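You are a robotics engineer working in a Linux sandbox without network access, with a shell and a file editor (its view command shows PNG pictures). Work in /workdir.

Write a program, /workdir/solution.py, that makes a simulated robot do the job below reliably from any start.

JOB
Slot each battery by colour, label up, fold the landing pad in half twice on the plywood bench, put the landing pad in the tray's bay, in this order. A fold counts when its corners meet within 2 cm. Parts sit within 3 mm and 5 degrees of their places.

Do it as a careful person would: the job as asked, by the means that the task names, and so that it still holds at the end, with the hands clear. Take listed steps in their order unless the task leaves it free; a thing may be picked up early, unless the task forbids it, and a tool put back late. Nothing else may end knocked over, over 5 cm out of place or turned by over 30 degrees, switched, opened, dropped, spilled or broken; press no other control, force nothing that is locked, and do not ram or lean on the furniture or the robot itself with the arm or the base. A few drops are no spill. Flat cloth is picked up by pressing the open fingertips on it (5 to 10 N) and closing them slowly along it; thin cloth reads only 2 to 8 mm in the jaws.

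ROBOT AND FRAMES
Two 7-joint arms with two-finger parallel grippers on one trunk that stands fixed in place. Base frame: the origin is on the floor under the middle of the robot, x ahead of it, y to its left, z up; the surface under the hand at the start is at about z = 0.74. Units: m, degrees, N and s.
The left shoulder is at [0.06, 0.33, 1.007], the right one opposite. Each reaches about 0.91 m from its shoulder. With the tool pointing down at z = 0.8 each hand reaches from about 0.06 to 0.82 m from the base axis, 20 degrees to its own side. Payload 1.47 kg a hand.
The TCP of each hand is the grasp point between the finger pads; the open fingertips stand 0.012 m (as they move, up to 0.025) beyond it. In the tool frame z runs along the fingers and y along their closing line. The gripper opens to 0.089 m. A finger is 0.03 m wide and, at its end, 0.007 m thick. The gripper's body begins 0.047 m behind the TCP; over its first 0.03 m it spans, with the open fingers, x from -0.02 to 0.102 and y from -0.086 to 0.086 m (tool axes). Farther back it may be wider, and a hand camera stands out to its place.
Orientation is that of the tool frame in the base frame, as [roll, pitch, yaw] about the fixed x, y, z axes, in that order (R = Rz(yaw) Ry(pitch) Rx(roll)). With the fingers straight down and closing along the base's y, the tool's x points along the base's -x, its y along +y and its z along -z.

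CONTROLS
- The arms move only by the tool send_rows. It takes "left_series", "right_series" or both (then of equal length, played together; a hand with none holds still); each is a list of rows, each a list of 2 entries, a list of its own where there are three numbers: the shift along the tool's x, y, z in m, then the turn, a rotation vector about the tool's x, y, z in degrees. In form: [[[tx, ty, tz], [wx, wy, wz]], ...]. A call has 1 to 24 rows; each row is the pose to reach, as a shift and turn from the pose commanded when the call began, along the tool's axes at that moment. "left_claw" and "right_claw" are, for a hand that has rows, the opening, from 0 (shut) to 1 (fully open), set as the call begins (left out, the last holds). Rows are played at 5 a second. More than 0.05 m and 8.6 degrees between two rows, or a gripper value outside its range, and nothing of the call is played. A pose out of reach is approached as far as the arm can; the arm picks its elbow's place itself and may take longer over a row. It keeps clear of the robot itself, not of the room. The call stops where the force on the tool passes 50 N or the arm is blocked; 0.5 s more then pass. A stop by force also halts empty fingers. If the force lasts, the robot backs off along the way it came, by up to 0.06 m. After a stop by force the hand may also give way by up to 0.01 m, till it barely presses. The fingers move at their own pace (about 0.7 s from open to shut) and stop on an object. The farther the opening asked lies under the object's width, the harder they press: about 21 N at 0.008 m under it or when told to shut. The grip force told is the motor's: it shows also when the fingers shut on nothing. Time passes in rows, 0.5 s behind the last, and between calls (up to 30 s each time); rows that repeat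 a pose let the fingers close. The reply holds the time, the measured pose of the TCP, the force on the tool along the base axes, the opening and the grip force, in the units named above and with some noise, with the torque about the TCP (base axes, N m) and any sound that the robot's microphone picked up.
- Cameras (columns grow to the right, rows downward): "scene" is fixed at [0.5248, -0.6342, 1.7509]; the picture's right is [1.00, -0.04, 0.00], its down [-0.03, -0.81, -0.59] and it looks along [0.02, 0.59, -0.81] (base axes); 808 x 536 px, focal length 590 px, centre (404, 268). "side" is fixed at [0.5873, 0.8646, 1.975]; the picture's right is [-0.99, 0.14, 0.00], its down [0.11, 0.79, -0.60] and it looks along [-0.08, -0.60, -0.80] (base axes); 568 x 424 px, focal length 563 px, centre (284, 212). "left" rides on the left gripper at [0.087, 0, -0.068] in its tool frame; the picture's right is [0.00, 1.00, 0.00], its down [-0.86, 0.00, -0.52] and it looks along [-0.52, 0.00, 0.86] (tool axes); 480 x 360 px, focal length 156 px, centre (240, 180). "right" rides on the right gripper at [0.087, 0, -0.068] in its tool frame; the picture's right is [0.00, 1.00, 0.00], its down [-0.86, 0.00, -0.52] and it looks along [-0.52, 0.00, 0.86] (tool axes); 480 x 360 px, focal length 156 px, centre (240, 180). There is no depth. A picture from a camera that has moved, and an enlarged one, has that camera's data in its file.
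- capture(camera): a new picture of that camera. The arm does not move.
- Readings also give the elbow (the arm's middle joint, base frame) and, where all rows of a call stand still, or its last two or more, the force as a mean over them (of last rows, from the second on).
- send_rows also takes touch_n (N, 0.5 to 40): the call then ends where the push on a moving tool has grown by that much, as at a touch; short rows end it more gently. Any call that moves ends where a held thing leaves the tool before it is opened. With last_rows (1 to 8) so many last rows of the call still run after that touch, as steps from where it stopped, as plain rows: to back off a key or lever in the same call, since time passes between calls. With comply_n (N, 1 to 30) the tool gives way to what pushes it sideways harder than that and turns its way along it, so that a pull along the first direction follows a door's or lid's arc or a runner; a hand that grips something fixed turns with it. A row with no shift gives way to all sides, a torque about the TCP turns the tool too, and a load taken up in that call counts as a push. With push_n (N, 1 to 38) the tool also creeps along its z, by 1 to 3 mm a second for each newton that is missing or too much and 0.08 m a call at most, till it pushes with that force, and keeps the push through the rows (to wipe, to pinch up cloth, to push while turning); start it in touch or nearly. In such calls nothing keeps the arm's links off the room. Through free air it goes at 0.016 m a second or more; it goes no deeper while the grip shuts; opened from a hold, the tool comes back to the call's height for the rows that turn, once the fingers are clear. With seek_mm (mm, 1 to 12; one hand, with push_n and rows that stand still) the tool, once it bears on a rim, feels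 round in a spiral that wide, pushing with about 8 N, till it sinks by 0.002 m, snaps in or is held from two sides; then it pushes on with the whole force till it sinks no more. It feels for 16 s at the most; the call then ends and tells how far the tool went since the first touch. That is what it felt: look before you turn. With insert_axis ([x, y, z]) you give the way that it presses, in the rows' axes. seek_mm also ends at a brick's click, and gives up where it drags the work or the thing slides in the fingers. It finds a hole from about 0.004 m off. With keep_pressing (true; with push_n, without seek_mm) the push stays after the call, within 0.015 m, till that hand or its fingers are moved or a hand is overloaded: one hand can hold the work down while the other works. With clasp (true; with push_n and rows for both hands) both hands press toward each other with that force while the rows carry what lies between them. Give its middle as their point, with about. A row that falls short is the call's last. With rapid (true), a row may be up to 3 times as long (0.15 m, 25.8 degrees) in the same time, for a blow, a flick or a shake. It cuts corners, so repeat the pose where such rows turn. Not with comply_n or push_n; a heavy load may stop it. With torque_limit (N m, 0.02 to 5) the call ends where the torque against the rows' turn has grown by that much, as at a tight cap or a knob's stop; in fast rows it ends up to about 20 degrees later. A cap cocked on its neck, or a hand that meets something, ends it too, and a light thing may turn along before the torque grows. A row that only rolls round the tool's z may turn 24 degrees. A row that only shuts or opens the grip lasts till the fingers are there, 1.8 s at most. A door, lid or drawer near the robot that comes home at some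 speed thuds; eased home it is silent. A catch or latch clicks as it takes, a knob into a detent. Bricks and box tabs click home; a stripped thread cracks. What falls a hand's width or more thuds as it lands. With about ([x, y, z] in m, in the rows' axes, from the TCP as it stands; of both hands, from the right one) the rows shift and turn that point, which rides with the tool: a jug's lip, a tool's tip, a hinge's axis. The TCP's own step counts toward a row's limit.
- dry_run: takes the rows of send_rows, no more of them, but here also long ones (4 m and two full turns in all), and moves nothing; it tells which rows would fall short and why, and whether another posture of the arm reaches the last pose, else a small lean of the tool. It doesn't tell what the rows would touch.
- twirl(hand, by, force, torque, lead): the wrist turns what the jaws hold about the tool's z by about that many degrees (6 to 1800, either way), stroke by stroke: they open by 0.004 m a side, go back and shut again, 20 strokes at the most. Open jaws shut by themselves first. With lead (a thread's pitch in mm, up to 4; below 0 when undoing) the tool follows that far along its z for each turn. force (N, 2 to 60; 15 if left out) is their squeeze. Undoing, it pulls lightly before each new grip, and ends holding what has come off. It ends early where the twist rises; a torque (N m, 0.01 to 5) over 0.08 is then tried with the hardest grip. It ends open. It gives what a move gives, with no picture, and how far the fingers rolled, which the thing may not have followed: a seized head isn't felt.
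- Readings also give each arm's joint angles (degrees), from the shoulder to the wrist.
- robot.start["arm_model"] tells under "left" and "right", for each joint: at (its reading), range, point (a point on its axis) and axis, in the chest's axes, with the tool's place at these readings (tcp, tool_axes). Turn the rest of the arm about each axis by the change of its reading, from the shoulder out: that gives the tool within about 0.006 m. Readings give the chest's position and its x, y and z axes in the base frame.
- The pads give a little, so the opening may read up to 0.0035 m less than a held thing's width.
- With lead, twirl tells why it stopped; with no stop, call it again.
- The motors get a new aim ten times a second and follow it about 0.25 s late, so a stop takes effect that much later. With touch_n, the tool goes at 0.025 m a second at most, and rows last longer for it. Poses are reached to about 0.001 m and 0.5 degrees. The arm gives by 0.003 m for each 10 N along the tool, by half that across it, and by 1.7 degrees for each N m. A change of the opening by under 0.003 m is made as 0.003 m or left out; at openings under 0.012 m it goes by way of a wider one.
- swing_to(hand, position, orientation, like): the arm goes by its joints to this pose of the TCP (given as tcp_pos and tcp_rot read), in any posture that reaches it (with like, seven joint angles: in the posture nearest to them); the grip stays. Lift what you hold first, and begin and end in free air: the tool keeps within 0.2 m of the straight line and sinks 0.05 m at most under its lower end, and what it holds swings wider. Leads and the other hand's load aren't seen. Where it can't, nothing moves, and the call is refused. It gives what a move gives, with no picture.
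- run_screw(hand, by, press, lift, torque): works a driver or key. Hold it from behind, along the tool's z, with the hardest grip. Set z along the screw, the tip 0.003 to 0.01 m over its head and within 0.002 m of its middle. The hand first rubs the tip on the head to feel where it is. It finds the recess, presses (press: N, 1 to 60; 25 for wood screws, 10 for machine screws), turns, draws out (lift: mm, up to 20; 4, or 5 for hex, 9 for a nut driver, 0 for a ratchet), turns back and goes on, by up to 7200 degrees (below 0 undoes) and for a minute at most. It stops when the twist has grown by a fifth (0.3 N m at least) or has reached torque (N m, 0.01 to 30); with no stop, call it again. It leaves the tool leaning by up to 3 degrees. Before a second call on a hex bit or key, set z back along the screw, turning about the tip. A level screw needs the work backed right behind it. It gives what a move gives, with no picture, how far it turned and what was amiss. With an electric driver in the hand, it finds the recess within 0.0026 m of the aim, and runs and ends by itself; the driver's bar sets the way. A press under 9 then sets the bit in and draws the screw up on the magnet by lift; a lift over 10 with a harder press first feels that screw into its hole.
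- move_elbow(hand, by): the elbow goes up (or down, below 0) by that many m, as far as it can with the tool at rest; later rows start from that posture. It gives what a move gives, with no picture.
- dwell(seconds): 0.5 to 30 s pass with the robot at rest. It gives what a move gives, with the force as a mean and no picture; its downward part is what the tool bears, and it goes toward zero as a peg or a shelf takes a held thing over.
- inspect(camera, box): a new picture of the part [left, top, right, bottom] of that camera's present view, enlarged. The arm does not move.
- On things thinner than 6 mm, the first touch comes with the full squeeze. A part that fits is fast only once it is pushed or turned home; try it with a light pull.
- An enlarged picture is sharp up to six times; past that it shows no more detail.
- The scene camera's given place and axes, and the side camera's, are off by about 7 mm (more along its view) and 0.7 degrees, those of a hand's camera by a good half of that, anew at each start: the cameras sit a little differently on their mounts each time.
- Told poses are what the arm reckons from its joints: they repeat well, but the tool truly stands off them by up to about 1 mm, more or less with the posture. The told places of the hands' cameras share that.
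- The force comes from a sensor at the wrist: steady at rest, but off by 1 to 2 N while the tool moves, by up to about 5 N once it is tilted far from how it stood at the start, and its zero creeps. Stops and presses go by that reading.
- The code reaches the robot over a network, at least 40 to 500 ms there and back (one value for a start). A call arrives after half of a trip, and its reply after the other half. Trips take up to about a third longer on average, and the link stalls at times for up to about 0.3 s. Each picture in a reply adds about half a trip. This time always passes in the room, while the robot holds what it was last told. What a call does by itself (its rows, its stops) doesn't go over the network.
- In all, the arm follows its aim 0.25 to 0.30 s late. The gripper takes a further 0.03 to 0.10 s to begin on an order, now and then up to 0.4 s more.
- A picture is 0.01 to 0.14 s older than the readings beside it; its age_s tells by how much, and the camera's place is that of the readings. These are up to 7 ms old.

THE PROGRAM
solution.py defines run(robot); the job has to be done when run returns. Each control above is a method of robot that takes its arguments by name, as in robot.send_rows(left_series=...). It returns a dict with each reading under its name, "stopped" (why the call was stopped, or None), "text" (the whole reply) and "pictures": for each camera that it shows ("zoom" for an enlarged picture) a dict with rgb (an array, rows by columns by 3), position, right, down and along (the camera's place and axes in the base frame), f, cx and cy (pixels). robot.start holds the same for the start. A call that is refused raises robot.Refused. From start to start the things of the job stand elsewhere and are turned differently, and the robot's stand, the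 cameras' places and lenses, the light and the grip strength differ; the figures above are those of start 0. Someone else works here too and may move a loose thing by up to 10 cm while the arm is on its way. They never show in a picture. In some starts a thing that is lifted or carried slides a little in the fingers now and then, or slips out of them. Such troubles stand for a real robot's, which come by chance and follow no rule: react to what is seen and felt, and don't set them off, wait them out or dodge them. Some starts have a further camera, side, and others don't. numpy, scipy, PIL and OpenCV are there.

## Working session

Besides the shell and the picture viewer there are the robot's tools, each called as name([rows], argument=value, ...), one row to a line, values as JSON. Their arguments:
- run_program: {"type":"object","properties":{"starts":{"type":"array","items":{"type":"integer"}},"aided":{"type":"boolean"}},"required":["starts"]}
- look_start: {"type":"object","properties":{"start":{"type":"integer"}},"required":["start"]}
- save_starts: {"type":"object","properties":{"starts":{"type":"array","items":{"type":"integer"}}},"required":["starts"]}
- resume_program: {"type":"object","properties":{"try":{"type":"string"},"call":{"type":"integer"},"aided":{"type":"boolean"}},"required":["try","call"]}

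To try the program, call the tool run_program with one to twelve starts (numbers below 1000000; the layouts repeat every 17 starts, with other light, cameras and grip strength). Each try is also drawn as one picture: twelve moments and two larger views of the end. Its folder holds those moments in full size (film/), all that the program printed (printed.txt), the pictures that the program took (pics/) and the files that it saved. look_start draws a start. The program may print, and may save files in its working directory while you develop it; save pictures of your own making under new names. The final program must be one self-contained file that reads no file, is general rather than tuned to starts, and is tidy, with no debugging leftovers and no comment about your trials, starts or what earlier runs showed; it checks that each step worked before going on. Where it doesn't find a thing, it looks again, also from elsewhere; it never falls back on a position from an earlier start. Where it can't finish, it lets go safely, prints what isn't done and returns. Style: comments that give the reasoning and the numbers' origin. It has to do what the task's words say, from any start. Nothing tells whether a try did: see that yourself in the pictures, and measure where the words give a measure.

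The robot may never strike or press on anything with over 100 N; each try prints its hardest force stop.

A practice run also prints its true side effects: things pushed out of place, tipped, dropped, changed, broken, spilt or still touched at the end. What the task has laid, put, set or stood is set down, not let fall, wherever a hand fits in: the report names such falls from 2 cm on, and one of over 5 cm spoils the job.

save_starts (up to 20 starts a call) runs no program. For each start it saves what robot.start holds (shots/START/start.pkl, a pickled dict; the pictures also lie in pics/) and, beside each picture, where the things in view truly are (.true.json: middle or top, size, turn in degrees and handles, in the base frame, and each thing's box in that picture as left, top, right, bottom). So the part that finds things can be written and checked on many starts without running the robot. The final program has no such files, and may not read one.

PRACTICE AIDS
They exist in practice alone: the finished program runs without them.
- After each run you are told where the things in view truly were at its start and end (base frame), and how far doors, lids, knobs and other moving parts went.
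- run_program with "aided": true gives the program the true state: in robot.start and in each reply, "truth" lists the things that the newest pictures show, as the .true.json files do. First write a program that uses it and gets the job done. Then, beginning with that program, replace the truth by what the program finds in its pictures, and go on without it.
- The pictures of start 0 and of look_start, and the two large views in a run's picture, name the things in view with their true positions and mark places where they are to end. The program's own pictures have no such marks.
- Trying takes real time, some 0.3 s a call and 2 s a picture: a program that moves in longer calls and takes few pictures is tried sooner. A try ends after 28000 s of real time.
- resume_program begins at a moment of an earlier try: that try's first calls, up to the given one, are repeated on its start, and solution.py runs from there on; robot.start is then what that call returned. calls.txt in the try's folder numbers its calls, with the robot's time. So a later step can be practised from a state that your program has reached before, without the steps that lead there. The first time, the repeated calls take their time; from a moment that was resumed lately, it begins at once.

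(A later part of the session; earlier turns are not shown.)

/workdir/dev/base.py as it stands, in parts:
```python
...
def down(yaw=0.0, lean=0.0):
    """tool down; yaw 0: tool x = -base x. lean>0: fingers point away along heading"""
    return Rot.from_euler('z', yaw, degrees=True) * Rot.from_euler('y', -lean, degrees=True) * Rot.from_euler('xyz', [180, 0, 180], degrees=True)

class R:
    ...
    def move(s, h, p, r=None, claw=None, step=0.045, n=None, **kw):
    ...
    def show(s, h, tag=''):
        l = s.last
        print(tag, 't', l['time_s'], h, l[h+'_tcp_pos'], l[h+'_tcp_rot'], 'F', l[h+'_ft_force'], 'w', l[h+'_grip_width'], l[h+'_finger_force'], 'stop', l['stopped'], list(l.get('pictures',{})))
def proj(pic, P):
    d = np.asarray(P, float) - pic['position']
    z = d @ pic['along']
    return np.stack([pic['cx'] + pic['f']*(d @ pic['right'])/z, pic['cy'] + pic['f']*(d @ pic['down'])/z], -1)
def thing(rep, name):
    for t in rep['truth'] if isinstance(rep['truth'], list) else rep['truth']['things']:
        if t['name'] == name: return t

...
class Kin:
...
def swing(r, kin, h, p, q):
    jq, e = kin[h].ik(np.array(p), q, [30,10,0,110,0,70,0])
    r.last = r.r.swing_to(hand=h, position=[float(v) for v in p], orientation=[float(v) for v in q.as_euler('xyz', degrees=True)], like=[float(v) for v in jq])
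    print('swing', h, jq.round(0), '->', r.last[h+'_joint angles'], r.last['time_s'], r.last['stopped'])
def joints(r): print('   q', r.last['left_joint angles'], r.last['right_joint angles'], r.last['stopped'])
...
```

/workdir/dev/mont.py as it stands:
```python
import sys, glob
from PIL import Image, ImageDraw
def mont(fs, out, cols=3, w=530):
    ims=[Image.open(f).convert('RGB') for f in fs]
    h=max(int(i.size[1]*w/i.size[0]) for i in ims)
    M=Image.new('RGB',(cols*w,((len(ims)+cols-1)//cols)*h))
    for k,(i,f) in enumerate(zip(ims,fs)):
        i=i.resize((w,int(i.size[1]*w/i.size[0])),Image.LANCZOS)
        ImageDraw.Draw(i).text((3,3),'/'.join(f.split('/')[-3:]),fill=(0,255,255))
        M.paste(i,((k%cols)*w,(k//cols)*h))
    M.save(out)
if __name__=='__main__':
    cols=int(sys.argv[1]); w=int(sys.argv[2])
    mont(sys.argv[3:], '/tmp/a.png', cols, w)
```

View /tmp/a.png

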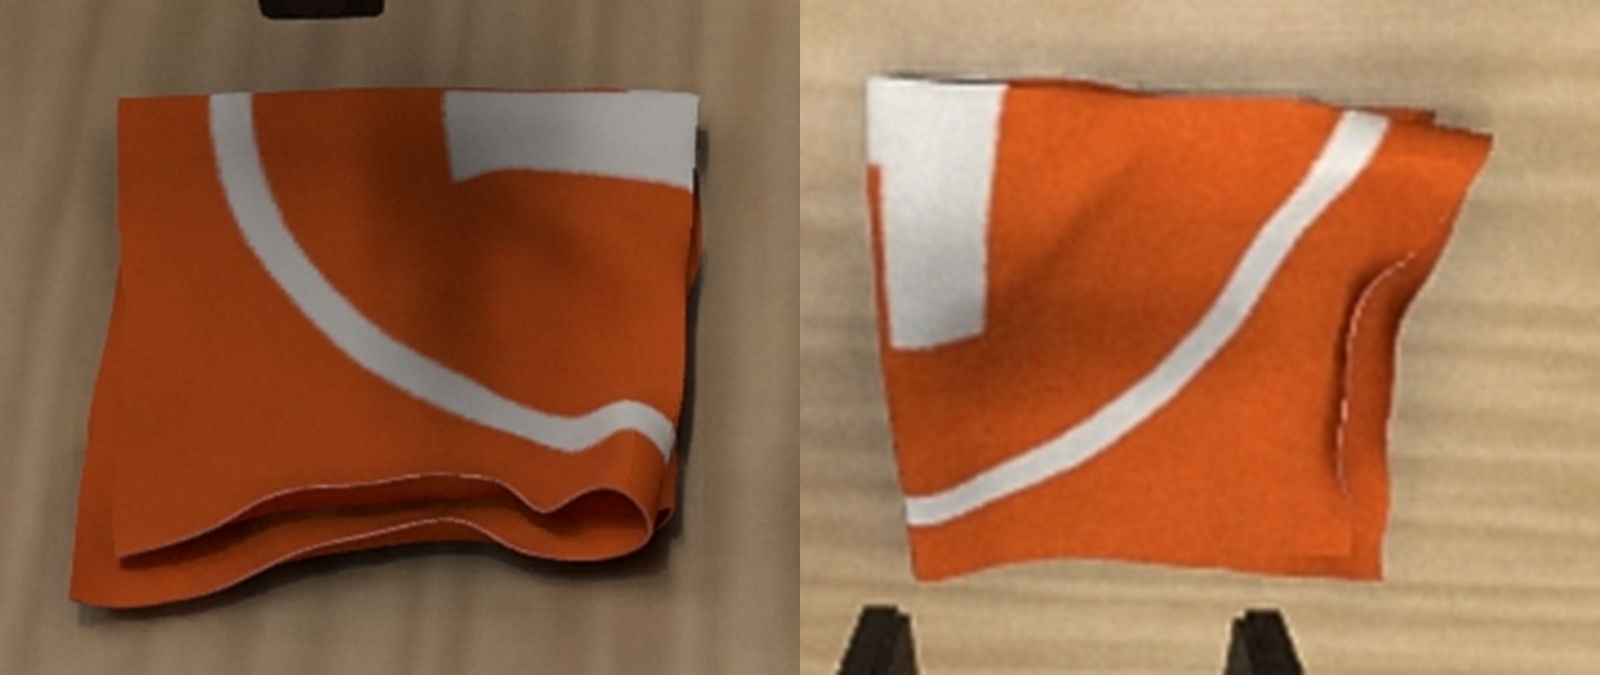

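```bash
cd /workdir; cat >> dev/base.py <<'EOF'

def shot(r, h, pts, tag):
    z = r.r.capture(camera=h); pic = z['pictures'][h]
    u = proj(pic, pts); lo = u.min(0); hi = u.max(0); c = (lo+hi)/2
    hw = max((hi-lo)[0]/2, (hi-lo)[1]/2*4/3, 40); hw = min(hw, 240); hh = hw*.75
    c = np.clip(c, [hw,hh], [480-hw,360-hh])
    zz = r.r.inspect(camera=h, box=[int(c[0]-hw), int(c[1]-hh), int(c[0]+hw), int(c[1]+hh)])
    DATA.append(dict(tag=tag, hand=h, wide=pic, zoom=zz['pictures']['zoom'], pose=(r.last[h+'_tcp_pos'], r.last[h+'_tcp_rot']), truth=z['truth'], rep={k:v for k,v in zz.items() if k not in ('pictures','truth')}, last={k:v for k,v in r.last.items() if k not in ('pictures','truth')}))
DATA = []
def campose(c, yaw, lean=0):
    q = down(yaw, lean)
    return np.array(c)-q.apply([0.087,0,-0.068]), q
def box(c, hx, hy):
    return np.array([[c[0]+a*hx, c[1]+b*hy, c[2]] for a in (-1,1) for b in (-1,1)])
EOF
cat > dev/e7.py <<'EOF'
def run(robot):
    r = R(robot); kin = {h: Kin(robot.start, h) for h in ('left','right')}
    bay = np.array(thing(robot.start, "tray's bay")['top']); pad = thing(robot.start, 'landing pad')
    s = bay+[-0.195,0,0.018]
    swing(r, kin, 'left', [0.36,0.40,1.05], down(90))
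    swing(r, kin, 'right', [0.58,-0.2,1.02], down(-180))
    shot(r, 'right', box([0.6,-0.2,0.76],0.15,0.35), 'over')
    for yaw, dx, dy, H in ((-180,0.02,0,0.19),(-90,0,0.06,0.27),(-270,0,-0.06,0.27),(-90,0.02,0.06,0.13)):
        p,q = campose(s+[dx,dy,H], yaw)
        if yaw==-270: r.move('right', p, down(-180))
        if H<0.15: r.move('right', p+[0,0,0.1], down(-180))
        r.move('right', p, q); r.show('right'); joints(r)
        shot(r, 'right', box(s+[0.015,0 if H>0.15 else 0.04,0],0.045,0.16 if H>0.15 else 0.08), 'strips')
    for col in ('green','white','pink','blue'):
        b = thing(robot.start, col+' flight pack'); c = np.array(b['centre'])+[0,0,0.0165]
        p,q = campose(c+[0,0,0.14], -90)
        r.move('right', p, q); r.show('right')
        shot(r, 'right', box(c,0.06,0.055), col)
    r.move('right', [0.40,-0.3,1.0], down(-90))
    c = np.array(pad['centre'])
    p,q = campose([min(c[0],0.6), c[1]-0.08, 1.14], 90); r.move('left', p, q); r.show('left'); joints(r)
    shot(r, 'left', box(c,0.2,0.2), 'pad')
    for yaw, H in ((180,0.2),(270,0.16),(90,0.16)):
        p,q = campose([min(c[0]-0.03,0.66), c[1], 0.74+H], yaw)
        if yaw==90: r.move('left', p, down(180))
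        r.move('left', p, q); r.show('left'); joints(r)
        shot(r, 'left', box(c,0.1,0.1), 'H')
    pickle.dump(dict(start={k:v for k,v in robot.start.items()}, data=DATA), open('data.pkl','wb'))
EOF
cat dev/base.py dev/e7.py > solution.py
```

```text
(no output)
```

run_program(starts=[12,3,5,1,7,16], aided=true)

```text
start 12: the program ran to its end; ended at 56 s after 44 calls; force stops 0; side effects: none; picture: runs/011_start12/film.png
truly, at the start (base frame, m): green flight pack middle [0.714, -0.038, 0.756], turned -89.0 degrees; pink flight pack middle [0.573, 0.136, 0.756], turned -71.0 degrees; white flight pack middle [0.603, -0.04, 0.756], turned -76.0 degrees; blue flight pack middle [0.674, 0.098, 0.756], turned -98.0 degrees; landing pad middle [0.735, 0.343, 0.741], its own corners [[0.577, 0.51, 0.741], [0.575, 0.183, 0.741], [0.905, 0.186, 0.741], [0.793, 0.367, 0.741]], 88% lying open; plywood bench top [0.675, -0.125, 0.74], turned -90.0 degrees; tray's bay top [0.764, -0.25, 0.744], turned -90.0 degrees; grey field tray middle [0.72, -0.25, 0.758], turned -90.0 degrees
truly, at the end (base frame, m): green flight pack middle [0.714, -0.038, 0.756], turned -89.0 degrees; pink flight pack middle [0.573, 0.136, 0.756], turned -71.0 degrees; white flight pack middle [0.603, -0.04, 0.756], turned -76.0 degrees; blue flight pack middle [0.674, 0.098, 0.756], turned -98.0 degrees; landing pad middle [0.735, 0.343, 0.741], its own corners [[0.577, 0.51, 0.741], [0.575, 0.183, 0.741], [0.905, 0.186, 0.741], [0.793, 0.367, 0.741]], 88% lying open; plywood bench top [0.675, -0.125, 0.74], turned -90.0 degrees; tray's bay top [0.764, -0.25, 0.744], turned -90.0 degrees; white plug middle [0.748, 0.695, 0.746], turned -90.0 degrees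; white lead middle [0.65, 0.735, 0.742]; grey field tray middle [0.72, -0.25, 0.758], turned -90.0 degrees; white plug middle [0.748, 0.775, 0.746], turned -90.0 degrees; yellow plug middle [0.748, 0.84, 0.746], turned -90.0 degrees
swing left [ -13.  -34.    0.  134.   -0.   80. -103.] -> [-11.5, -33.7, -1.3, 133.7, -0.6, 80.0, -102.3] 2.0 None
swing right [14. 11.  0. 94.  0. 74. 14.] -> [15.9, 11.5, -2.1, 93.9, 0.7, 74.6, 13.7] 5.9 None
 t 7.9 right [0.5012, -0.2513, 0.8837] [179.7, -0.1, 0.2] F [-0.1, -0.5, -0.1] w 0.0889 0.1 stop None []
   q [-11.5, -33.7, -1.4, 133.7, -0.6, 80.0, -102.4] [13.7, 2.2, -3.5, 129.1, -0.2, 48.7, 10.2] None
 t 11.5 right [0.57, -0.2771, 0.9635] [180.0, -0.2, 89.8] F [-0.2, -0.2, -0.1] w 0.0889 0.1 stop None []
   q [-11.5, -33.7, -1.3, 133.7, -0.6, 79.9, -102.4] [7.4, 8.4, -1.6, 107.4, 0.5, 64.2, -84.3] None
 t 18.4 right [0.569, -0.2229, 0.9642] [-180.0, -0.1, -90.0] F [-0.2, -0.6, -0.1] w 0.0889 0.1 stop None []
   q [-11.5, -33.7, -1.4, 133.7, -0.6, 79.9, -102.4] [21.2, 9.9, -10.0, 105.5, 1.7, 64.9, 100.6] None
 t 25.3 right [0.5885, -0.277, 0.8236] [-179.9, 0.0, 90.2] F [0.1, -0.4, -0.3] w 0.0889 0.0 stop None []
   q [-11.4, -33.7, -1.4, 133.7, -0.6, 79.9, -102.4] [-1.4, 22.3, 7.6, 113.0, -4.0, 45.1, -81.7] None
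 t 27.6 right [0.7152, -0.1256, 0.846] [180.0, 0.1, 89.9] F [-0.1, -0.3, 0.0] w 0.0889 0.0 stop None []
 t 29.4 right [0.6023, -0.1271, 0.8432] [179.7, -0.1, 89.9] F [-0.1, -0.7, -0.5] w 0.0889 0.0 stop None []
 t 32.2 right [0.5739, 0.0485, 0.8449] [-179.9, 0.0, 89.9] F [0.0, -0.3, -0.2] w 0.0889 0.1 stop None []
 t 34.9 right [0.6731, 0.013, 0.8447] [-179.9, 0.0, 90.0] F [-0.1, -0.3, -0.1] w 0.0889 0.1 stop None []
 t 41.0 left [0.5995, 0.3503, 1.0731] [179.8, 0.2, -90.0] F [0.2, -0.5, 0.3] w 0.0889 0.1 stop None []
   q [-5.8, 12.7, 4.3, 83.7, -1.2, 83.7, -91.4] [2.7, -26.2, 1.9, 136.6, 1.0, 69.7, -85.9] None
 t 45.4 left [0.5732, 0.3417, 0.8706] [179.9, 0.1, -0.2] F [0.4, -0.2, 0.5] w 0.0889 0.1 stop None []
   q [1.1, 14.7, -2.6, 115.1, 0.9, 50.4, -2.2] [2.7, -26.2, 1.9, 136.6, 1.0, 69.7, -85.9] None
 t 49.2 left [0.661, 0.256, 0.8325] [-180.0, -0.1, 90.0] F [0.1, 0.0, 0.3] w 0.0889 0.1 stop None []
   q [17.9, 34.9, -13.4, 92.1, 9.3, 54.2, 91.3] [2.7, -26.2, 1.9, 136.6, 1.0, 69.7, -85.9] None
 t 56.0 left [0.6602, 0.4299, 0.8322] [-179.7, -0.1, -90.0] F [-0.1, -0.3, 0.0] w 0.0889 0.0 stop None []
   q [-23.1, 35.7, 16.9, 91.5, -11.8, 54.3, -92.3] [2.7, -26.2, 1.9, 136.6, 1.0, 69.7, -85.9] None

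start 3: the program ran to its end; ended at 52 s after 44 calls; force stops 0; side effects: none; picture: runs/011_start3/film.png
truly, at the start (base frame, m): green flight pack middle [0.614, -0.195, 0.756], turned -85.0 degrees; pink flight pack middle [0.533, -0.056, 0.757], turned -74.0 degrees; white flight pack middle [0.551, -0.185, 0.756], turned -79.0 degrees; blue flight pack middle [0.621, -0.062, 0.756], turned -89.0 degrees; landing pad middle [0.607, 0.132, 0.741], its own corners [[0.43, 0.278, 0.741], [0.464, -0.048, 0.741], [0.796, -0.003, 0.741], [0.66, 0.16, 0.741]], 89% lying open; plywood bench top [0.625, -0.325, 0.74], turned -90.0 degrees; tray's bay top [0.714, -0.45, 0.744], turned -90.0 degrees
truly, at the end (base frame, m): green flight pack middle [0.614, -0.195, 0.756], turned -85.0 degrees; pink flight pack middle [0.533, -0.056, 0.757], turned -74.0 degrees; white flight pack middle [0.551, -0.185, 0.756], turned -79.0 degrees; blue flight pack middle [0.621, -0.062, 0.756], turned -89.0 degrees; landing pad middle [0.607, 0.132, 0.741], its own corners [[0.43, 0.278, 0.741], [0.464, -0.048, 0.741], [0.796, -0.003, 0.741], [0.66, 0.16, 0.741]], 89% lying open; plywood bench top [0.625, -0.325, 0.74], turned -90.0 degrees; tray's bay top [0.714, -0.45, 0.744], turned -90.0 degrees; white plug middle [0.698, 0.495, 0.746], turned -90.0 degrees; white lead middle [0.6, 0.535, 0.742]; grey field tray middle [0.67, -0.45, 0.758], turned -90.0 degrees; white plug middle [0.698, 0.575, 0.746], turned -90.0 degrees; yellow plug middle [0.698, 0.64, 0.746], turned -90.0 degrees
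swing left [ -13.  -34.    0.  134.   -0.   80. -103.] -> [-11.1, -33.8, -1.7, 133.8, -0.8, 79.9, -102.4] 2.0 None
swing right [14. 11.  0. 94. -0. 74. 14.] -> [15.9, 11.4, -2.2, 94.1, 0.6, 74.5, 13.6] 5.8 None
 t 8.1 right [0.4525, -0.4499, 0.8853] [179.8, 0.0, 0.2] F [-0.2, 0.2, -0.2] w 0.0888 0.1 stop None []
   q [-11.0, -33.8, -1.6, 133.8, -0.9, 79.9, -102.4] [0.1, -5.0, -16.9, 136.8, -2.2, 48.0, -15.5] None
 t 11.4 right [0.5183, -0.4773, 0.9636] [-180.0, 0.2, 89.8] F [0.1, 0.1, 0.1] w 0.0888 0.1 stop None []
   q [-11.0, -33.8, -1.6, 133.8, -0.9, 79.9, -102.4] [0.4, 2.6, -18.5, 114.6, 0.7, 62.9, -108.2] None
 t 17.7 right [0.519, -0.4235, 0.9642] [180.0, 0.1, -89.8] F [-0.1, 0.2, 0.0] w 0.0888 0.0 stop None []
   q [-11.0, -33.8, -1.6, 133.8, -0.9, 79.9, -102.4] [3.4, 0.0, -15.0, 117.4, 0.1, 62.6, 78.2] None
 t 24.0 right [0.539, -0.4769, 0.8245] [179.9, 0.1, 90.0] F [-0.2, 0.4, 0.0] w 0.0888 0.0 stop None []
   q [-11.0, -33.8, -1.6, 133.8, -0.9, 79.9, -102.4] [-13.3, 17.1, -3.9, 120.5, 1.6, 42.3, -108.2] None
 t 26.7 right [0.6149, -0.2837, 0.8449] [179.8, 0.1, 89.8] F [0.1, -0.1, 0.0] w 0.0888 0.0 stop None []
 t 28.8 right [0.5514, -0.2701, 0.8446] [-179.7, -0.4, 90.3] F [0.0, 0.0, -0.3] w 0.0888 0.0 stop None []
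 t 31.1 right [0.5333, -0.1449, 0.8444] [179.7, 0.0, 89.8] F [-0.2, 0.0, -0.1] w 0.0888 0.1 stop None []
 t 33.2 right [0.6206, -0.1478, 0.846] [-180.0, 0.0, 90.0] F [0.0, 0.1, -0.3] w 0.0888 0.1 stop None []
 t 38.5 left [0.6015, 0.1394, 1.0716] [179.9, 0.1, -90.0] F [0.2, 0.1, 0.2] w 0.0888 0.0 stop None []
   q [5.8, 21.4, 18.3, 73.0, -6.7, 86.8, -66.7] [6.4, -26.1, -1.0, 136.4, -0.5, 69.7, -84.3] None
 t 41.8 left [0.4897, 0.132, 0.8721] [-179.8, -0.2, 0.0] F [0.4, 0.0, -0.1] w 0.0888 0.0 stop None []
   q [12.7, 7.7, 12.4, 124.5, -2.5, 47.9, 26.7] [6.4, -26.1, -1.1, 136.4, -0.5, 69.7, -84.4] None
 t 45.1 left [0.5771, 0.0446, 0.8323] [-179.7, 0.2, 90.4] F [0.2, 0.6, -0.2] w 0.0888 0.1 stop None []
   q [28.6, 31.5, 0.2, 96.6, 0.3, 52.0, 119.0] [6.4, -26.1, -1.0, 136.4, -0.5, 69.7, -84.3] None
 t 51.5 left [0.5776, 0.219, 0.8318] [-180.0, 0.1, -90.0] F [-0.2, -0.4, 0.3] w 0.0888 0.0 stop None []
   q [-13.6, 23.5, 27.7, 112.9, -14.7, 47.1, -67.7] [6.4, -26.1, -1.1, 136.4, -0.5, 69.7, -84.3] None

start 5: the program ran to its end; ended at 51 s after 44 calls; force stops 0; side effects: none; picture: runs/011_start5/film.png
truly, at the start (base frame, m): green flight pack middle [0.632, -0.166, 0.756], turned -82.0 degrees; pink flight pack middle [0.542, -0.04, 0.756], turned -106.0 degrees; white flight pack middle [0.557, -0.144, 0.756], turned -87.0 degrees; blue flight pack middle [0.64, -0.029, 0.756], turned -72.0 degrees; landing pad middle [0.617, 0.171, 0.741], its own corners [[0.452, 0.332, 0.741], [0.462, 0.005, 0.741], [0.792, 0.02, 0.741], [0.674, 0.196, 0.741]], 89% lying open; plywood bench top [0.625, -0.275, 0.74], turned -90.0 degrees; tray's bay top [0.714, -0.4, 0.744], turned -90.0 degrees; grey field tray middle [0.67, -0.4, 0.758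], turned -90.0 degrees
truly, at the end (base frame, m): green flight pack middle [0.632, -0.166, 0.756], turned -82.0 degrees; pink flight pack middle [0.542, -0.04, 0.756], turned -106.0 degrees; white flight pack middle [0.557, -0.144, 0.756], turned -87.0 degrees; blue flight pack middle [0.64, -0.029, 0.756], turned -72.0 degrees; landing pad middle [0.617, 0.171, 0.741], its own corners [[0.452, 0.332, 0.741], [0.462, 0.005, 0.741], [0.792, 0.02, 0.741], [0.674, 0.196, 0.741]], 89% lying open; plywood bench top [0.625, -0.275, 0.74], turned -90.0 degrees; tray's bay top [0.714, -0.4, 0.744], turned -90.0 degrees; white plug middle [0.698, 0.545, 0.746], turned -90.0 degrees; grey field tray middle [0.67, -0.4, 0.758], turned -90.0 degrees; white lead middle [0.6, 0.585, 0.742]; white plug middle [0.698, 0.625, 0.746], turned -90.0 degrees
swing left [ -13.  -34.    0.  134.   -0.   80. -103.] -> [-11.3, -34.0, -1.5, 133.9, -0.8, 79.9, -102.5] 2.0 None
swing right [14. 11.  0. 94.  0. 74. 14.] -> [18.4, 11.5, -4.9, 94.0, 0.9, 74.6, 13.3] 5.8 None
 t 8.3 right [0.4503, -0.3997, 0.8833] [-180.0, 0.0, 0.1] F [0.2, 0.1, 0.0] w 0.0888 0.1 stop None []
   q [-11.2, -33.9, -1.4, 133.8, -0.8, 79.9, -102.5] [6.1, -7.4, -16.1, 139.6, -2.8, 47.6, -8.1] None
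 t 11.7 right [0.52, -0.4275, 0.9636] [179.9, 0.0, 89.8] F [-0.2, -0.1, 0.5] w 0.0888 0.1 stop None []
   q [-11.2, -33.9, -1.5, 133.8, -0.9, 79.9, -102.5] [7.9, 0.4, -19.9, 117.1, 0.2, 62.5, -101.9] None
 t 18.1 right [0.5187, -0.373, 0.9645] [180.0, 0.0, -90.1] F [0.1, 0.1, 0.5] w 0.0888 0.0 stop None []
   q [-11.2, -33.9, -1.5, 133.8, -0.8, 79.9, -102.5] [8.0, -1.5, -13.3, 119.0, -0.4, 62.4, 85.0] None
 t 24.8 right [0.5391, -0.4278, 0.8238] [-179.6, -0.1, 90.0] F [0.1, 0.3, 0.3] w 0.0888 0.1 stop None []
   q [-11.2, -33.9, -1.5, 133.8, -0.9, 79.9, -102.5] [-6.6, 15.6, -5.0, 122.7, 2.0, 42.2, -103.0] None
 t 26.7 right [0.6325, -0.2524, 0.8447] [179.8, 0.2, 89.9] F [0.0, -0.2, 0.3] w 0.0888 0.0 stop None []
 t 28.1 right [0.5564, -0.2309, 0.8446] [179.6, 0.1, 90.0] F [-0.1, 0.2, 0.2] w 0.0888 0.1 stop None []
 t 30.4 right [0.5426, -0.1283, 0.8442] [-179.6, -0.2, 90.1] F [0.4, 0.0, 0.4] w 0.0888 0.1 stop None []
 t 32.7 right [0.6395, -0.1154, 0.845] [179.8, 0.1, 90.0] F [0.3, -0.3, 0.2] w 0.0888 0.0 stop None []
 t 37.6 left [0.6008, 0.1778, 1.0697] [179.8, 0.2, -89.7] F [0.5, -0.5, -0.5] w 0.0888 0.0 stop None []
   q [2.9, 18.2, 16.3, 77.5, -5.2, 85.3, -70.8] [8.1, -26.2, -2.7, 136.4, -1.0, 70.0, -84.0] None
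 t 41.0 left [0.5003, 0.1713, 0.8728] [179.9, 0.2, 0.0] F [0.1, -0.4, 0.2] w 0.0888 0.1 stop None []
   q [8.9, 6.8, 11.1, 125.4, -1.6, 48.0, 21.0] [8.1, -26.2, -2.7, 136.4, -1.0, 70.0, -84.0] None
 t 44.5 left [0.5864, 0.0841, 0.8327] [179.7, -0.2, 89.8] F [-0.3, -0.4, -0.2] w 0.0888 0.0 stop None []
   q [25.3, 29.5, -0.2, 99.8, -0.3, 50.5, 115.1] [8.1, -26.2, -2.7, 136.4, -1.0, 70.0, -84.0] None
 t 50.9 left [0.5876, 0.2583, 0.8327] [179.8, 0.0, -90.1] F [0.1, -0.1, -0.2] w 0.0888 0.0 stop None []
   q [-17.3, 24.0, 27.1, 111.8, -14.4, 47.7, -72.4] [8.1, -26.2, -2.7, 136.4, -1.0, 70.0, -84.0] None

start 1: the program ran to its end; ended at 52 s after 44 calls; force stops 0; side effects: none; picture: runs/011_start1/film.png
truly, at the start (base frame, m): green flight pack middle [0.621, -0.187, 0.756], turned -103.0 degrees; pink flight pack middle [0.532, -0.118, 0.756], turned -58.0 degrees; white flight pack middle [0.527, -0.215, 0.756], turned -88.0 degrees; blue flight pack middle [0.633, -0.063, 0.756], turned -109.0 degrees; landing pad middle [0.607, 0.151, 0.741], its own corners [[0.469, 0.334, 0.741], [0.428, 0.01, 0.741], [0.757, -0.026, 0.741], [0.668, 0.167, 0.741]], 88% lying open; plywood bench top [0.625, -0.325, 0.74], turned -90.0 degrees; tray's bay top [0.714, -0.45, 0.744], turned -90.0 degrees; grey field tray middle [0.67, -0.45, 0.758], turned -90.0 degrees
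truly, at the end (base frame, m): green flight pack middle [0.621, -0.187, 0.756], turned -103.0 degrees; pink flight pack middle [0.532, -0.118, 0.756], turned -58.0 degrees; white flight pack middle [0.527, -0.215, 0.756], turned -88.0 degrees; blue flight pack middle [0.633, -0.063, 0.756], turned -109.0 degrees; landing pad middle [0.607, 0.151, 0.741], its own corners [[0.469, 0.334, 0.741], [0.428, 0.01, 0.741], [0.757, -0.026, 0.741], [0.668, 0.167, 0.741]], 88% lying open; plywood bench top [0.625, -0.325, 0.74], turned -90.0 degrees; tray's bay top [0.714, -0.45, 0.744], turned -90.0 degrees; white plug middle [0.698, 0.495, 0.746], turned -90.0 degrees; white lead middle [0.6, 0.535, 0.742]; grey field tray middle [0.67, -0.45, 0.758], turned -90.0 degrees; white plug middle [0.698, 0.575, 0.746], turned -90.0 degrees
swing left [ -13.  -34.    0.  134.   -0.   80. -103.] -> [-11.2, -33.9, -1.5, 133.9, -0.9, 79.8, -102.3] 2.1 None
swing right [14. 11.  0. 94. -0. 74. 14.] -> [16.3, 11.4, -2.6, 94.1, 0.7, 74.5, 13.7] 6.2 None
 t 8.7 right [0.4522, -0.4505, 0.8845] [179.7, -0.1, 0.1] F [0.3, -0.1, -0.1] w 0.0888 0.0 stop None []
   q [-11.1, -33.8, -1.5, 133.8, -1.0, 79.8, -102.3] [0.4, -5.0, -17.2, 136.9, -2.3, 47.8, -15.3] None
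 t 12.3 right [0.5202, -0.477, 0.964] [-180.0, 0.0, 90.0] F [0.6, -0.4, 0.0] w 0.0888 0.1 stop None []
   q [-11.1, -33.8, -1.5, 133.8, -1.0, 79.8, -102.3] [0.5, 2.9, -18.6, 114.2, 1.0, 63.1, -108.5] None
 t 18.9 right [0.5185, -0.4228, 0.9642] [179.9, 0.2, -90.0] F [0.1, -0.2, 0.0] w 0.0888 0.0 stop None []
   q [-11.1, -33.8, -1.5, 133.8, -1.0, 79.8, -102.3] [3.6, 0.1, -15.1, 117.4, 0.2, 62.7, 78.4] None
 t 25.6 right [0.5387, -0.478, 0.8237] [-179.9, 0.0, 90.2] F [0.0, -0.1, -0.2] w 0.0888 0.0 stop None []
   q [-11.1, -33.8, -1.5, 133.8, -1.0, 79.8, -102.3] [-13.1, 17.3, -4.2, 120.3, 1.8, 42.5, -108.6] None
 t 27.7 right [0.6219, -0.2735, 0.8446] [-179.9, 0.2, 89.9] F [0.1, -0.3, -0.2] w 0.0888 0.0 stop None []
 t 29.5 right [0.5261, -0.3019, 0.8434] [179.7, 0.0, 90.0] F [0.0, -0.2, -0.4] w 0.0888 0.1 stop None []
 t 31.2 right [0.5328, -0.2052, 0.8453] [179.9, 0.1, 89.9] F [0.2, -0.3, -0.3] w 0.0888 0.0 stop None []
 t 32.9 right [0.6326, -0.1502, 0.844] [-179.8, 0.1, 90.1] F [0.0, -0.2, -0.3] w 0.0888 0.1 stop None []
 t 38.1 left [0.601, 0.1581, 1.073] [179.6, -0.1, -90.0] F [0.1, 0.2, -0.4] w 0.0888 0.0 stop None []
   q [4.3, 19.9, 17.4, 74.6, -5.6, 86.7, -69.0] [5.2, -26.4, -0.3, 136.8, 0.0, 69.6, -85.1] None
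 t 41.6 left [0.4903, 0.1512, 0.871] [179.9, 0.0, 0.5] F [0.0, 0.1, -0.3] w 0.0888 0.0 stop None []
   q [10.6, 6.6, 12.1, 126.1, -1.8, 47.4, 24.4] [5.2, -26.4, -0.3, 136.8, 0.0, 69.6, -85.0] None
 t 45.1 left [0.5775, 0.0636, 0.833] [179.8, 0.2, 89.8] F [-0.3, 0.1, -0.4] w 0.0888 0.1 stop None []
   q [26.6, 29.6, 0.7, 99.6, -0.4, 50.6, 117.3] [5.3, -26.4, -0.3, 136.8, 0.0, 69.6, -85.0] None
 t 51.7 left [0.5769, 0.2377, 0.8323] [179.9, 0.3, -90.0] F [0.1, 0.0, -0.1] w 0.0888 0.0 stop None []
   q [-15.2, 22.7, 27.3, 113.7, -14.5, 46.9, -69.8] [5.3, -26.4, -0.3, 136.8, 0.0, 69.6, -85.0] None

start 7: the program ran to its end; ended at 56 s after 44 calls; force stops 0; side effects: none; picture: runs/011_start7/film.png
truly, at the start (base frame, m): green flight pack middle [0.653, -0.112, 0.756], turned -77.0 degrees; pink flight pack middle [0.518, 0.018, 0.756], turned -97.0 degrees; white flight pack middle [0.562, -0.12, 0.756], turned -77.0 degrees; blue flight pack middle [0.631, 0.012, 0.756], turned -71.0 degrees; landing pad middle [0.699, 0.296, 0.741], its own corners [[0.526, 0.448, 0.741], [0.553, 0.122, 0.741], [0.881, 0.154, 0.741], [0.755, 0.324, 0.741]], 88% lying open; plywood bench top [0.625, -0.225, 0.74], turned -90.0 degrees; tray's bay top [0.714, -0.35, 0.744], turned -90.0 degrees; grey field tray middle [0.67, -0.35, 0.758], turned -90.0 degrees
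truly, at the end (base frame, m): green flight pack middle [0.653, -0.112, 0.756], turned -77.0 degrees; pink flight pack middle [0.518, 0.018, 0.756], turned -97.0 degrees; white flight pack middle [0.562, -0.12, 0.756], turned -77.0 degrees; blue flight pack middle [0.631, 0.012, 0.756], turned -71.0 degrees; landing pad middle [0.699, 0.296, 0.741], its own corners [[0.526, 0.448, 0.741], [0.553, 0.122, 0.741], [0.881, 0.154, 0.741], [0.755, 0.324, 0.741]], 88% lying open; plywood bench top [0.625, -0.225, 0.74], turned -90.0 degrees; tray's bay top [0.714, -0.35, 0.744], turned -90.0 degrees; white plug middle [0.698, 0.595, 0.746], turned -90.0 degrees; white lead middle [0.6, 0.635, 0.742]; white plug middle [0.698, 0.675, 0.746], turned -90.0 degrees; grey field tray middle [0.67, -0.35, 0.758], turned -90.0 degrees; yellow plug middle [0.698, 0.74, 0.746], turned -90.0 degrees; yellow lead middle [0.6, 0.78, 0.742]; brown wire reel middle [0.999, 0.335, 1.117], turned 90.0 degrees
swing left [ -13.  -34.    0.  134.   -0.   80. -103.] -> [-11.4, -33.7, -1.4, 133.8, -0.6, 80.0, -102.2] 1.9 None
swing right [14. 11.  0. 94. -0. 74. 14.] -> [14.5, 11.6, -0.4, 93.8, 0.1, 74.7, 14.0] 5.8 None
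 t 8.2 right [0.452, -0.3503, 0.8838] [179.9, -0.2, 0.1] F [-0.2, 0.0, 0.1] w 0.0888 0.0 stop None []
   q [-11.3, -33.6, -1.4, 133.7, -0.6, 80.0, -102.3] [5.7, -8.2, -8.5, 140.6, -1.8, 47.3, -1.6] None
 t 11.8 right [0.5197, -0.3773, 0.9636] [179.9, -0.1, 89.8] F [-0.1, 0.0, 0.0] w 0.0888 0.0 stop None []
   q [-11.3, -33.7, -1.4, 133.7, -0.7, 80.0, -102.3] [8.1, -1.2, -13.9, 118.9, -0.2, 62.1, -95.6] None
 t 18.6 right [0.5194, -0.3231, 0.9639] [-180.0, 0.3, -89.9] F [-0.2, 0.1, 0.0] w 0.0888 0.1 stop None []
   q [-11.3, -33.7, -1.4, 133.7, -0.7, 80.0, -102.3] [7.6, -1.7, -6.8, 119.4, 0.1, 62.2, 90.7] None
 t 25.3 right [0.5395, -0.3764, 0.8244] [-179.9, 0.2, 90.0] F [-0.2, -0.1, 0.2] w 0.0888 0.1 stop None []
   q [-11.3, -33.7, -1.5, 133.7, -0.7, 80.0, -102.3] [-4.4, 14.1, -1.1, 124.8, 0.0, 41.2, -95.5] None
 t 27.5 right [0.6529, -0.199, 0.8457] [180.0, 0.2, 89.9] F [0.0, -0.1, -0.1] w 0.0888 0.0 stop None []
 t 29.4 right [0.5613, -0.2073, 0.8436] [179.7, -0.4, 89.9] F [-0.1, -0.1, -0.2] w 0.0888 0.1 stop None []
 t 32.2 right [0.518, -0.0696, 0.8445] [180.0, 0.1, 90.1] F [-0.2, -0.1, -0.1] w 0.0888 0.0 stop None []
 t 34.8 right [0.631, -0.0739, 0.845] [180.0, 0.1, 90.1] F [-0.1, -0.3, -0.1] w 0.0888 0.1 stop None []
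 t 40.5 left [0.5992, 0.3038, 1.0729] [-180.0, 0.3, -89.9] F [0.3, -0.1, -0.1] w 0.0888 0.1 stop None []
   q [-3.6, 12.7, 7.7, 83.9, -2.0, 83.6, -85.8] [8.1, -26.5, -2.8, 136.9, -1.2, 69.5, -84.0] None
 t 45.0 left [0.5737, 0.2945, 0.8704] [179.9, 0.2, -0.5] F [0.3, -0.1, -0.2] w 0.0888 0.0 stop None []
   q [3.4, 15.0, 0.6, 114.7, 0.0, 50.5, 3.5] [8.1, -26.5, -2.8, 136.9, -1.2, 69.5, -84.0] None
 t 48.6 left [0.6604, 0.2097, 0.833] [180.0, 0.0, 90.3] F [0.4, 0.0, -0.1] w 0.0888 0.1 stop None []
   q [20.2, 35.9, -11.2, 90.0, 8.0, 54.8, 96.8] [8.1, -26.5, -2.8, 136.9, -1.2, 69.5, -84.0] None
 t 55.3 left [0.6595, 0.3837, 0.8314] [179.9, -0.2, -90.0] F [-0.1, 0.0, -0.5] w 0.0888 0.0 stop None []
   q [-20.4, 35.0, 18.7, 93.1, -12.9, 54.1, -87.2] [8.1, -26.5, -2.8, 136.9, -1.2, 69.5, -84.0] None

start 16: the program ran to its end; ended at 70 s after 44 calls; force stops 0; side effects: none; picture: runs/011_start16/film.png
truly, at the start (base frame, m): green flight pack middle [0.624, -0.235, 0.756], turned -59.0 degrees; pink flight pack middle [0.532, -0.066, 0.756], turned -104.0 degrees; white flight pack middle [0.52, -0.178, 0.756], turned -109.0 degrees; blue flight pack middle [0.669, -0.097, 0.756], turned -101.0 degrees; landing pad middle [0.601, 0.171, 0.741], its own corners [[0.435, 0.331, 0.741], [0.447, 0.003, 0.741], [0.777, 0.021, 0.741], [0.658, 0.197, 0.741]], 88% lying open; plywood bench top [0.625, -0.325, 0.74], turned -90.0 degrees; tray's bay top [0.714, -0.45, 0.744], turned -90.0 degrees; grey field tray middle [0.67, -0.45, 0.758], turned -90.0 degrees
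truly, at the end (base frame, m): green flight pack middle [0.694, -0.199, 0.756], turned -58.0 degrees; pink flight pack middle [0.532, -0.066, 0.756], turned -104.0 degrees; white flight pack middle [0.52, -0.178, 0.756], turned -109.0 degrees; blue flight pack middle [0.669, -0.097, 0.756], turned -101.0 degrees; landing pad middle [0.601, 0.171, 0.741], its own corners [[0.435, 0.331, 0.741], [0.447, 0.003, 0.741], [0.777, 0.021, 0.741], [0.658, 0.197, 0.741]], 88% lying open; plywood bench top [0.625, -0.325, 0.74], turned -90.0 degrees; tray's bay top [0.714, -0.45, 0.744], turned -90.0 degrees; white plug middle [0.698, 0.495, 0.746], turned -90.0 degrees; white lead middle [0.6, 0.535, 0.742]; white plug middle [0.698, 0.575, 0.746], turned -90.0 degrees; grey field tray middle [0.67, -0.45, 0.758], turned -90.0 degrees; yellow plug middle [0.698, 0.64, 0.746], turned -90.0 degrees; yellow lead middle [0.6, 0.68, 0.742]
swing left [ -13.  -34.    0.  134.   -0.   80. -103.] -> [-11.2, -33.7, -1.6, 133.7, -0.8, 80.1, -102.3] 2.0 None
swing right [14. 11.  0. 94.  0. 74. 14.] -> [17.4, 11.3, -3.8, 94.4, 0.9, 74.2, 13.4] 6.2 None
 t 10.7 right [0.452, -0.4496, 0.8849] [180.0, -0.1, 0.0] F [0.4, 0.2, 0.4] w 0.0887 0.1 stop None []
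   q [-11.1, -33.6, -1.6, 133.6, -0.8, 80.1, -102.3] [1.6, -5.2, -18.5, 136.9, -2.2, 47.9, -15.4] None
 t 16.1 right [0.5185, -0.4784, 0.9637] [-179.8, 0.2, 89.9] F [0.5, 0.2, 0.3] w 0.0887 0.2 stop None []
   q [-11.1, -33.6, -1.6, 133.6, -0.8, 80.1, -102.3] [1.7, 2.8, -19.8, 114.3, 0.8, 63.1, -108.4] None
 t 24.1 right [0.5187, -0.4237, 0.9636] [180.0, 0.2, -90.1] F [0.1, 0.2, 0.0] w 0.0887 0.1 stop None []
   q [-11.1, -33.6, -1.6, 133.6, -0.8, 80.1, -102.3] [4.5, 0.1, -16.2, 117.4, 0.2, 62.5, 78.4] None
 t 32.1 right [0.5386, -0.4771, 0.8238] [179.8, 0.1, 89.9] F [0.4, 0.1, 0.0] w 0.0887 0.0 stop None []
   q [-11.1, -33.6, -1.6, 133.6, -0.8, 80.1, -102.3] [-12.3, 17.1, -4.9, 120.7, 2.1, 42.0, -108.4] None
 t 35.6 right [0.6246, -0.3217, 0.8443] [-179.9, 0.5, 89.8] F [0.6, 0.4, -0.2] w 0.0887 0.1 stop None []
 t 38.6 right [0.5192, -0.2657, 0.8438] [179.9, -0.5, 90.2] F [0.9, 0.3, -0.2] w 0.0887 0.1 stop None []
 t 41.7 right [0.5322, -0.1529, 0.845] [-180.0, 0.2, 90.0] F [0.9, 0.4, 0.4] w 0.0887 0.1 stop None []
 t 44.7 right [0.6697, -0.1851, 0.844] [-179.9, 0.2, 90.0] F [0.8, 0.4, 0.3] w 0.0887 0.0 stop None []
 t 51.3 left [0.6001, 0.1777, 1.0727] [179.9, -0.1, -89.9] F [-0.1, 0.3, 0.2] w 0.0887 0.1 stop None []
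   q [3.1, 18.0, 16.0, 77.3, -4.7, 85.4, -71.2] [4.0, -26.6, 0.8, 136.9, 0.7, 69.6, -85.6] None
 t 56.1 left [0.4844, 0.1724, 0.8703] [-179.9, -0.2, 0.0] F [-0.2, 0.9, 0.0] w 0.0887 0.0 stop None []
   q [8.6, 4.2, 11.9, 129.2, -1.4, 46.6, 21.5] [4.0, -26.6, 0.7, 136.9, 0.8, 69.6, -85.6] None
 t 60.8 left [0.5717, 0.0835, 0.8325] [-179.8, -0.1, 89.8] F [-0.2, 0.2, 0.1] w 0.0887 0.0 stop None []
   q [24.0, 27.6, 2.0, 102.8, -1.2, 49.9, 116.3] [4.0, -26.6, 0.7, 136.9, 0.8, 69.6, -85.6] None
 t 68.8 left [0.572, 0.2576, 0.8328] [179.8, 0.0, -90.0] F [-0.1, 0.0, 0.2] w 0.0887 0.0 stop None []
   q [-18.0, 21.2, 27.6, 115.8, -13.4, 46.2, -72.6] [4.0, -26.6, 0.7, 136.9, 0.8, 69.6, -85.6] None
```

```bash
cd /workdir; ls runs | tail -6; d=$(ls -d runs/*start12 | tail -1); cut -c1-150 $d/printed.txt; python3 dev/mont.py 5 320 $(ls $d/pics/*zoom.png) $(ls $d/pics/*right.png | sed -n 2,3p)
```

```text
011_start1
011_start12
011_start16
011_start3
011_start5
011_start7
swing left [ -13.  -34.    0.  134.   -0.   80. -103.] -> [-11.5, -33.7, -1.3, 133.7, -0.6, 80.0, -102.3] 2.0 None
swing right [14. 11.  0. 94.  0. 74. 14.] -> [15.9, 11.5, -2.1, 93.9, 0.7, 74.6, 13.7] 5.9 None
 t 7.9 right [0.5012, -0.2513, 0.8837] [179.7, -0.1, 0.2] F [-0.1, -0.5, -0.1] w 0.0889 0.1 stop None []
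   q [-11.5, -33.7, -1.4, 133.7, -0.6, 80.0, -102.4] [13.7, 2.2, -3.5, 129.1, -0.2, 48.7, 10.2] None
 t 11.5 right [0.57, -0.2771, 0.9635] [180.0, -0.2, 89.8] F [-0.2, -0.2, -0.1] w 0.0889 0.1 stop None []
   q [-11.5, -33.7, -1.3, 133.7, -0.6, 79.9, -102.4] [7.4, 8.4, -1.6, 107.4, 0.5, 64.2, -84.3] None
 t 18.4 right [0.569, -0.2229, 0.9642] [-180.0, -0.1, -90.0] F [-0.2, -0.6, -0.1] w 0.0889 0.1 stop None []
   q [-11.5, -33.7, -1.4, 133.7, -0.6, 79.9, -102.4] [21.2, 9.9, -10.0, 105.5, 1.7, 64.9, 100.6] None
 t 25.3 right [0.5885, -0.277, 0.8236] [-179.9, 0.0, 90.2] F [0.1, -0.4, -0.3] w 0.0889 0.0 stop None []
   q [-11.4, -33.7, -1.4, 133.7, -0.6, 79.9, -102.4] [-1.4, 22.3, 7.6, 113.0, -4.0, 45.1, -81.7] None
 t 27.6 right [0.7152, -0.1256, 0.846] [180.0, 0.1, 89.9] F [-0.1, -0.3, 0.0] w 0.0889 0.0 stop None []
 t 29.4 right [0.6023, -0.1271, 0.8432] [179.7, -0.1, 89.9] F [-0.1, -0.7, -0.5] w 0.0889 0.0 stop None []
 t 32.2 right [0.5739, 0.0485, 0.8449] [-179.9, 0.0, 89.9] F [0.0, -0.3, -0.2] w 0.0889 0.1 stop None []
 t 34.9 right [0.6731, 0.013, 0.8447] [-179.9, 0.0, 90.0] F [-0.1, -0.3, -0.1] w 0.0889 0.1 stop None []
 t 41.0 left [0.5995, 0.3503, 1.0731] [179.8, 0.2, -90.0] F [0.2, -0.5, 0.3] w 0.0889 0.1 stop None []
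   q [-5.8, 12.7, 4.3, 83.7, -1.2, 83.7, -91.4] [2.7, -26.2, 1.9, 136.6, 1.0, 69.7, -85.9] None
 t 45.4 left [0.5732, 0.3417, 0.8706] [179.9, 0.1, -0.2] F [0.4, -0.2, 0.5] w 0.0889 0.1 stop None []
   q [1.1, 14.7, -2.6, 115.1, 0.9, 50.4, -2.2] [2.7, -26.2, 1.9, 136.6, 1.0, 69.7, -85.9] None
 t 49.2 left [0.661, 0.256, 0.8325] [-180.0, -0.1, 90.0] F [0.1, 0.0, 0.3] w 0.0889 0.1 stop None []
   q [17.9, 34.9, -13.4, 92.1, 9.3, 54.2, 91.3] [2.7, -26.2, 1.9, 136.6, 1.0, 69.7, -85.9] None
 t 56.0 left [0.6602, 0.4299, 0.8322] [-179.7, -0.1, -90.0] F [-0.1, -0.3, 0.0] w 0.0889 0.0 stop None []
   q [-23.1, 35.7, 16.9, 91.5, -11.8, 54.3, -92.3] [2.7, -26.2, 1.9, 136.6, 1.0, 69.7, -85.9] None
```

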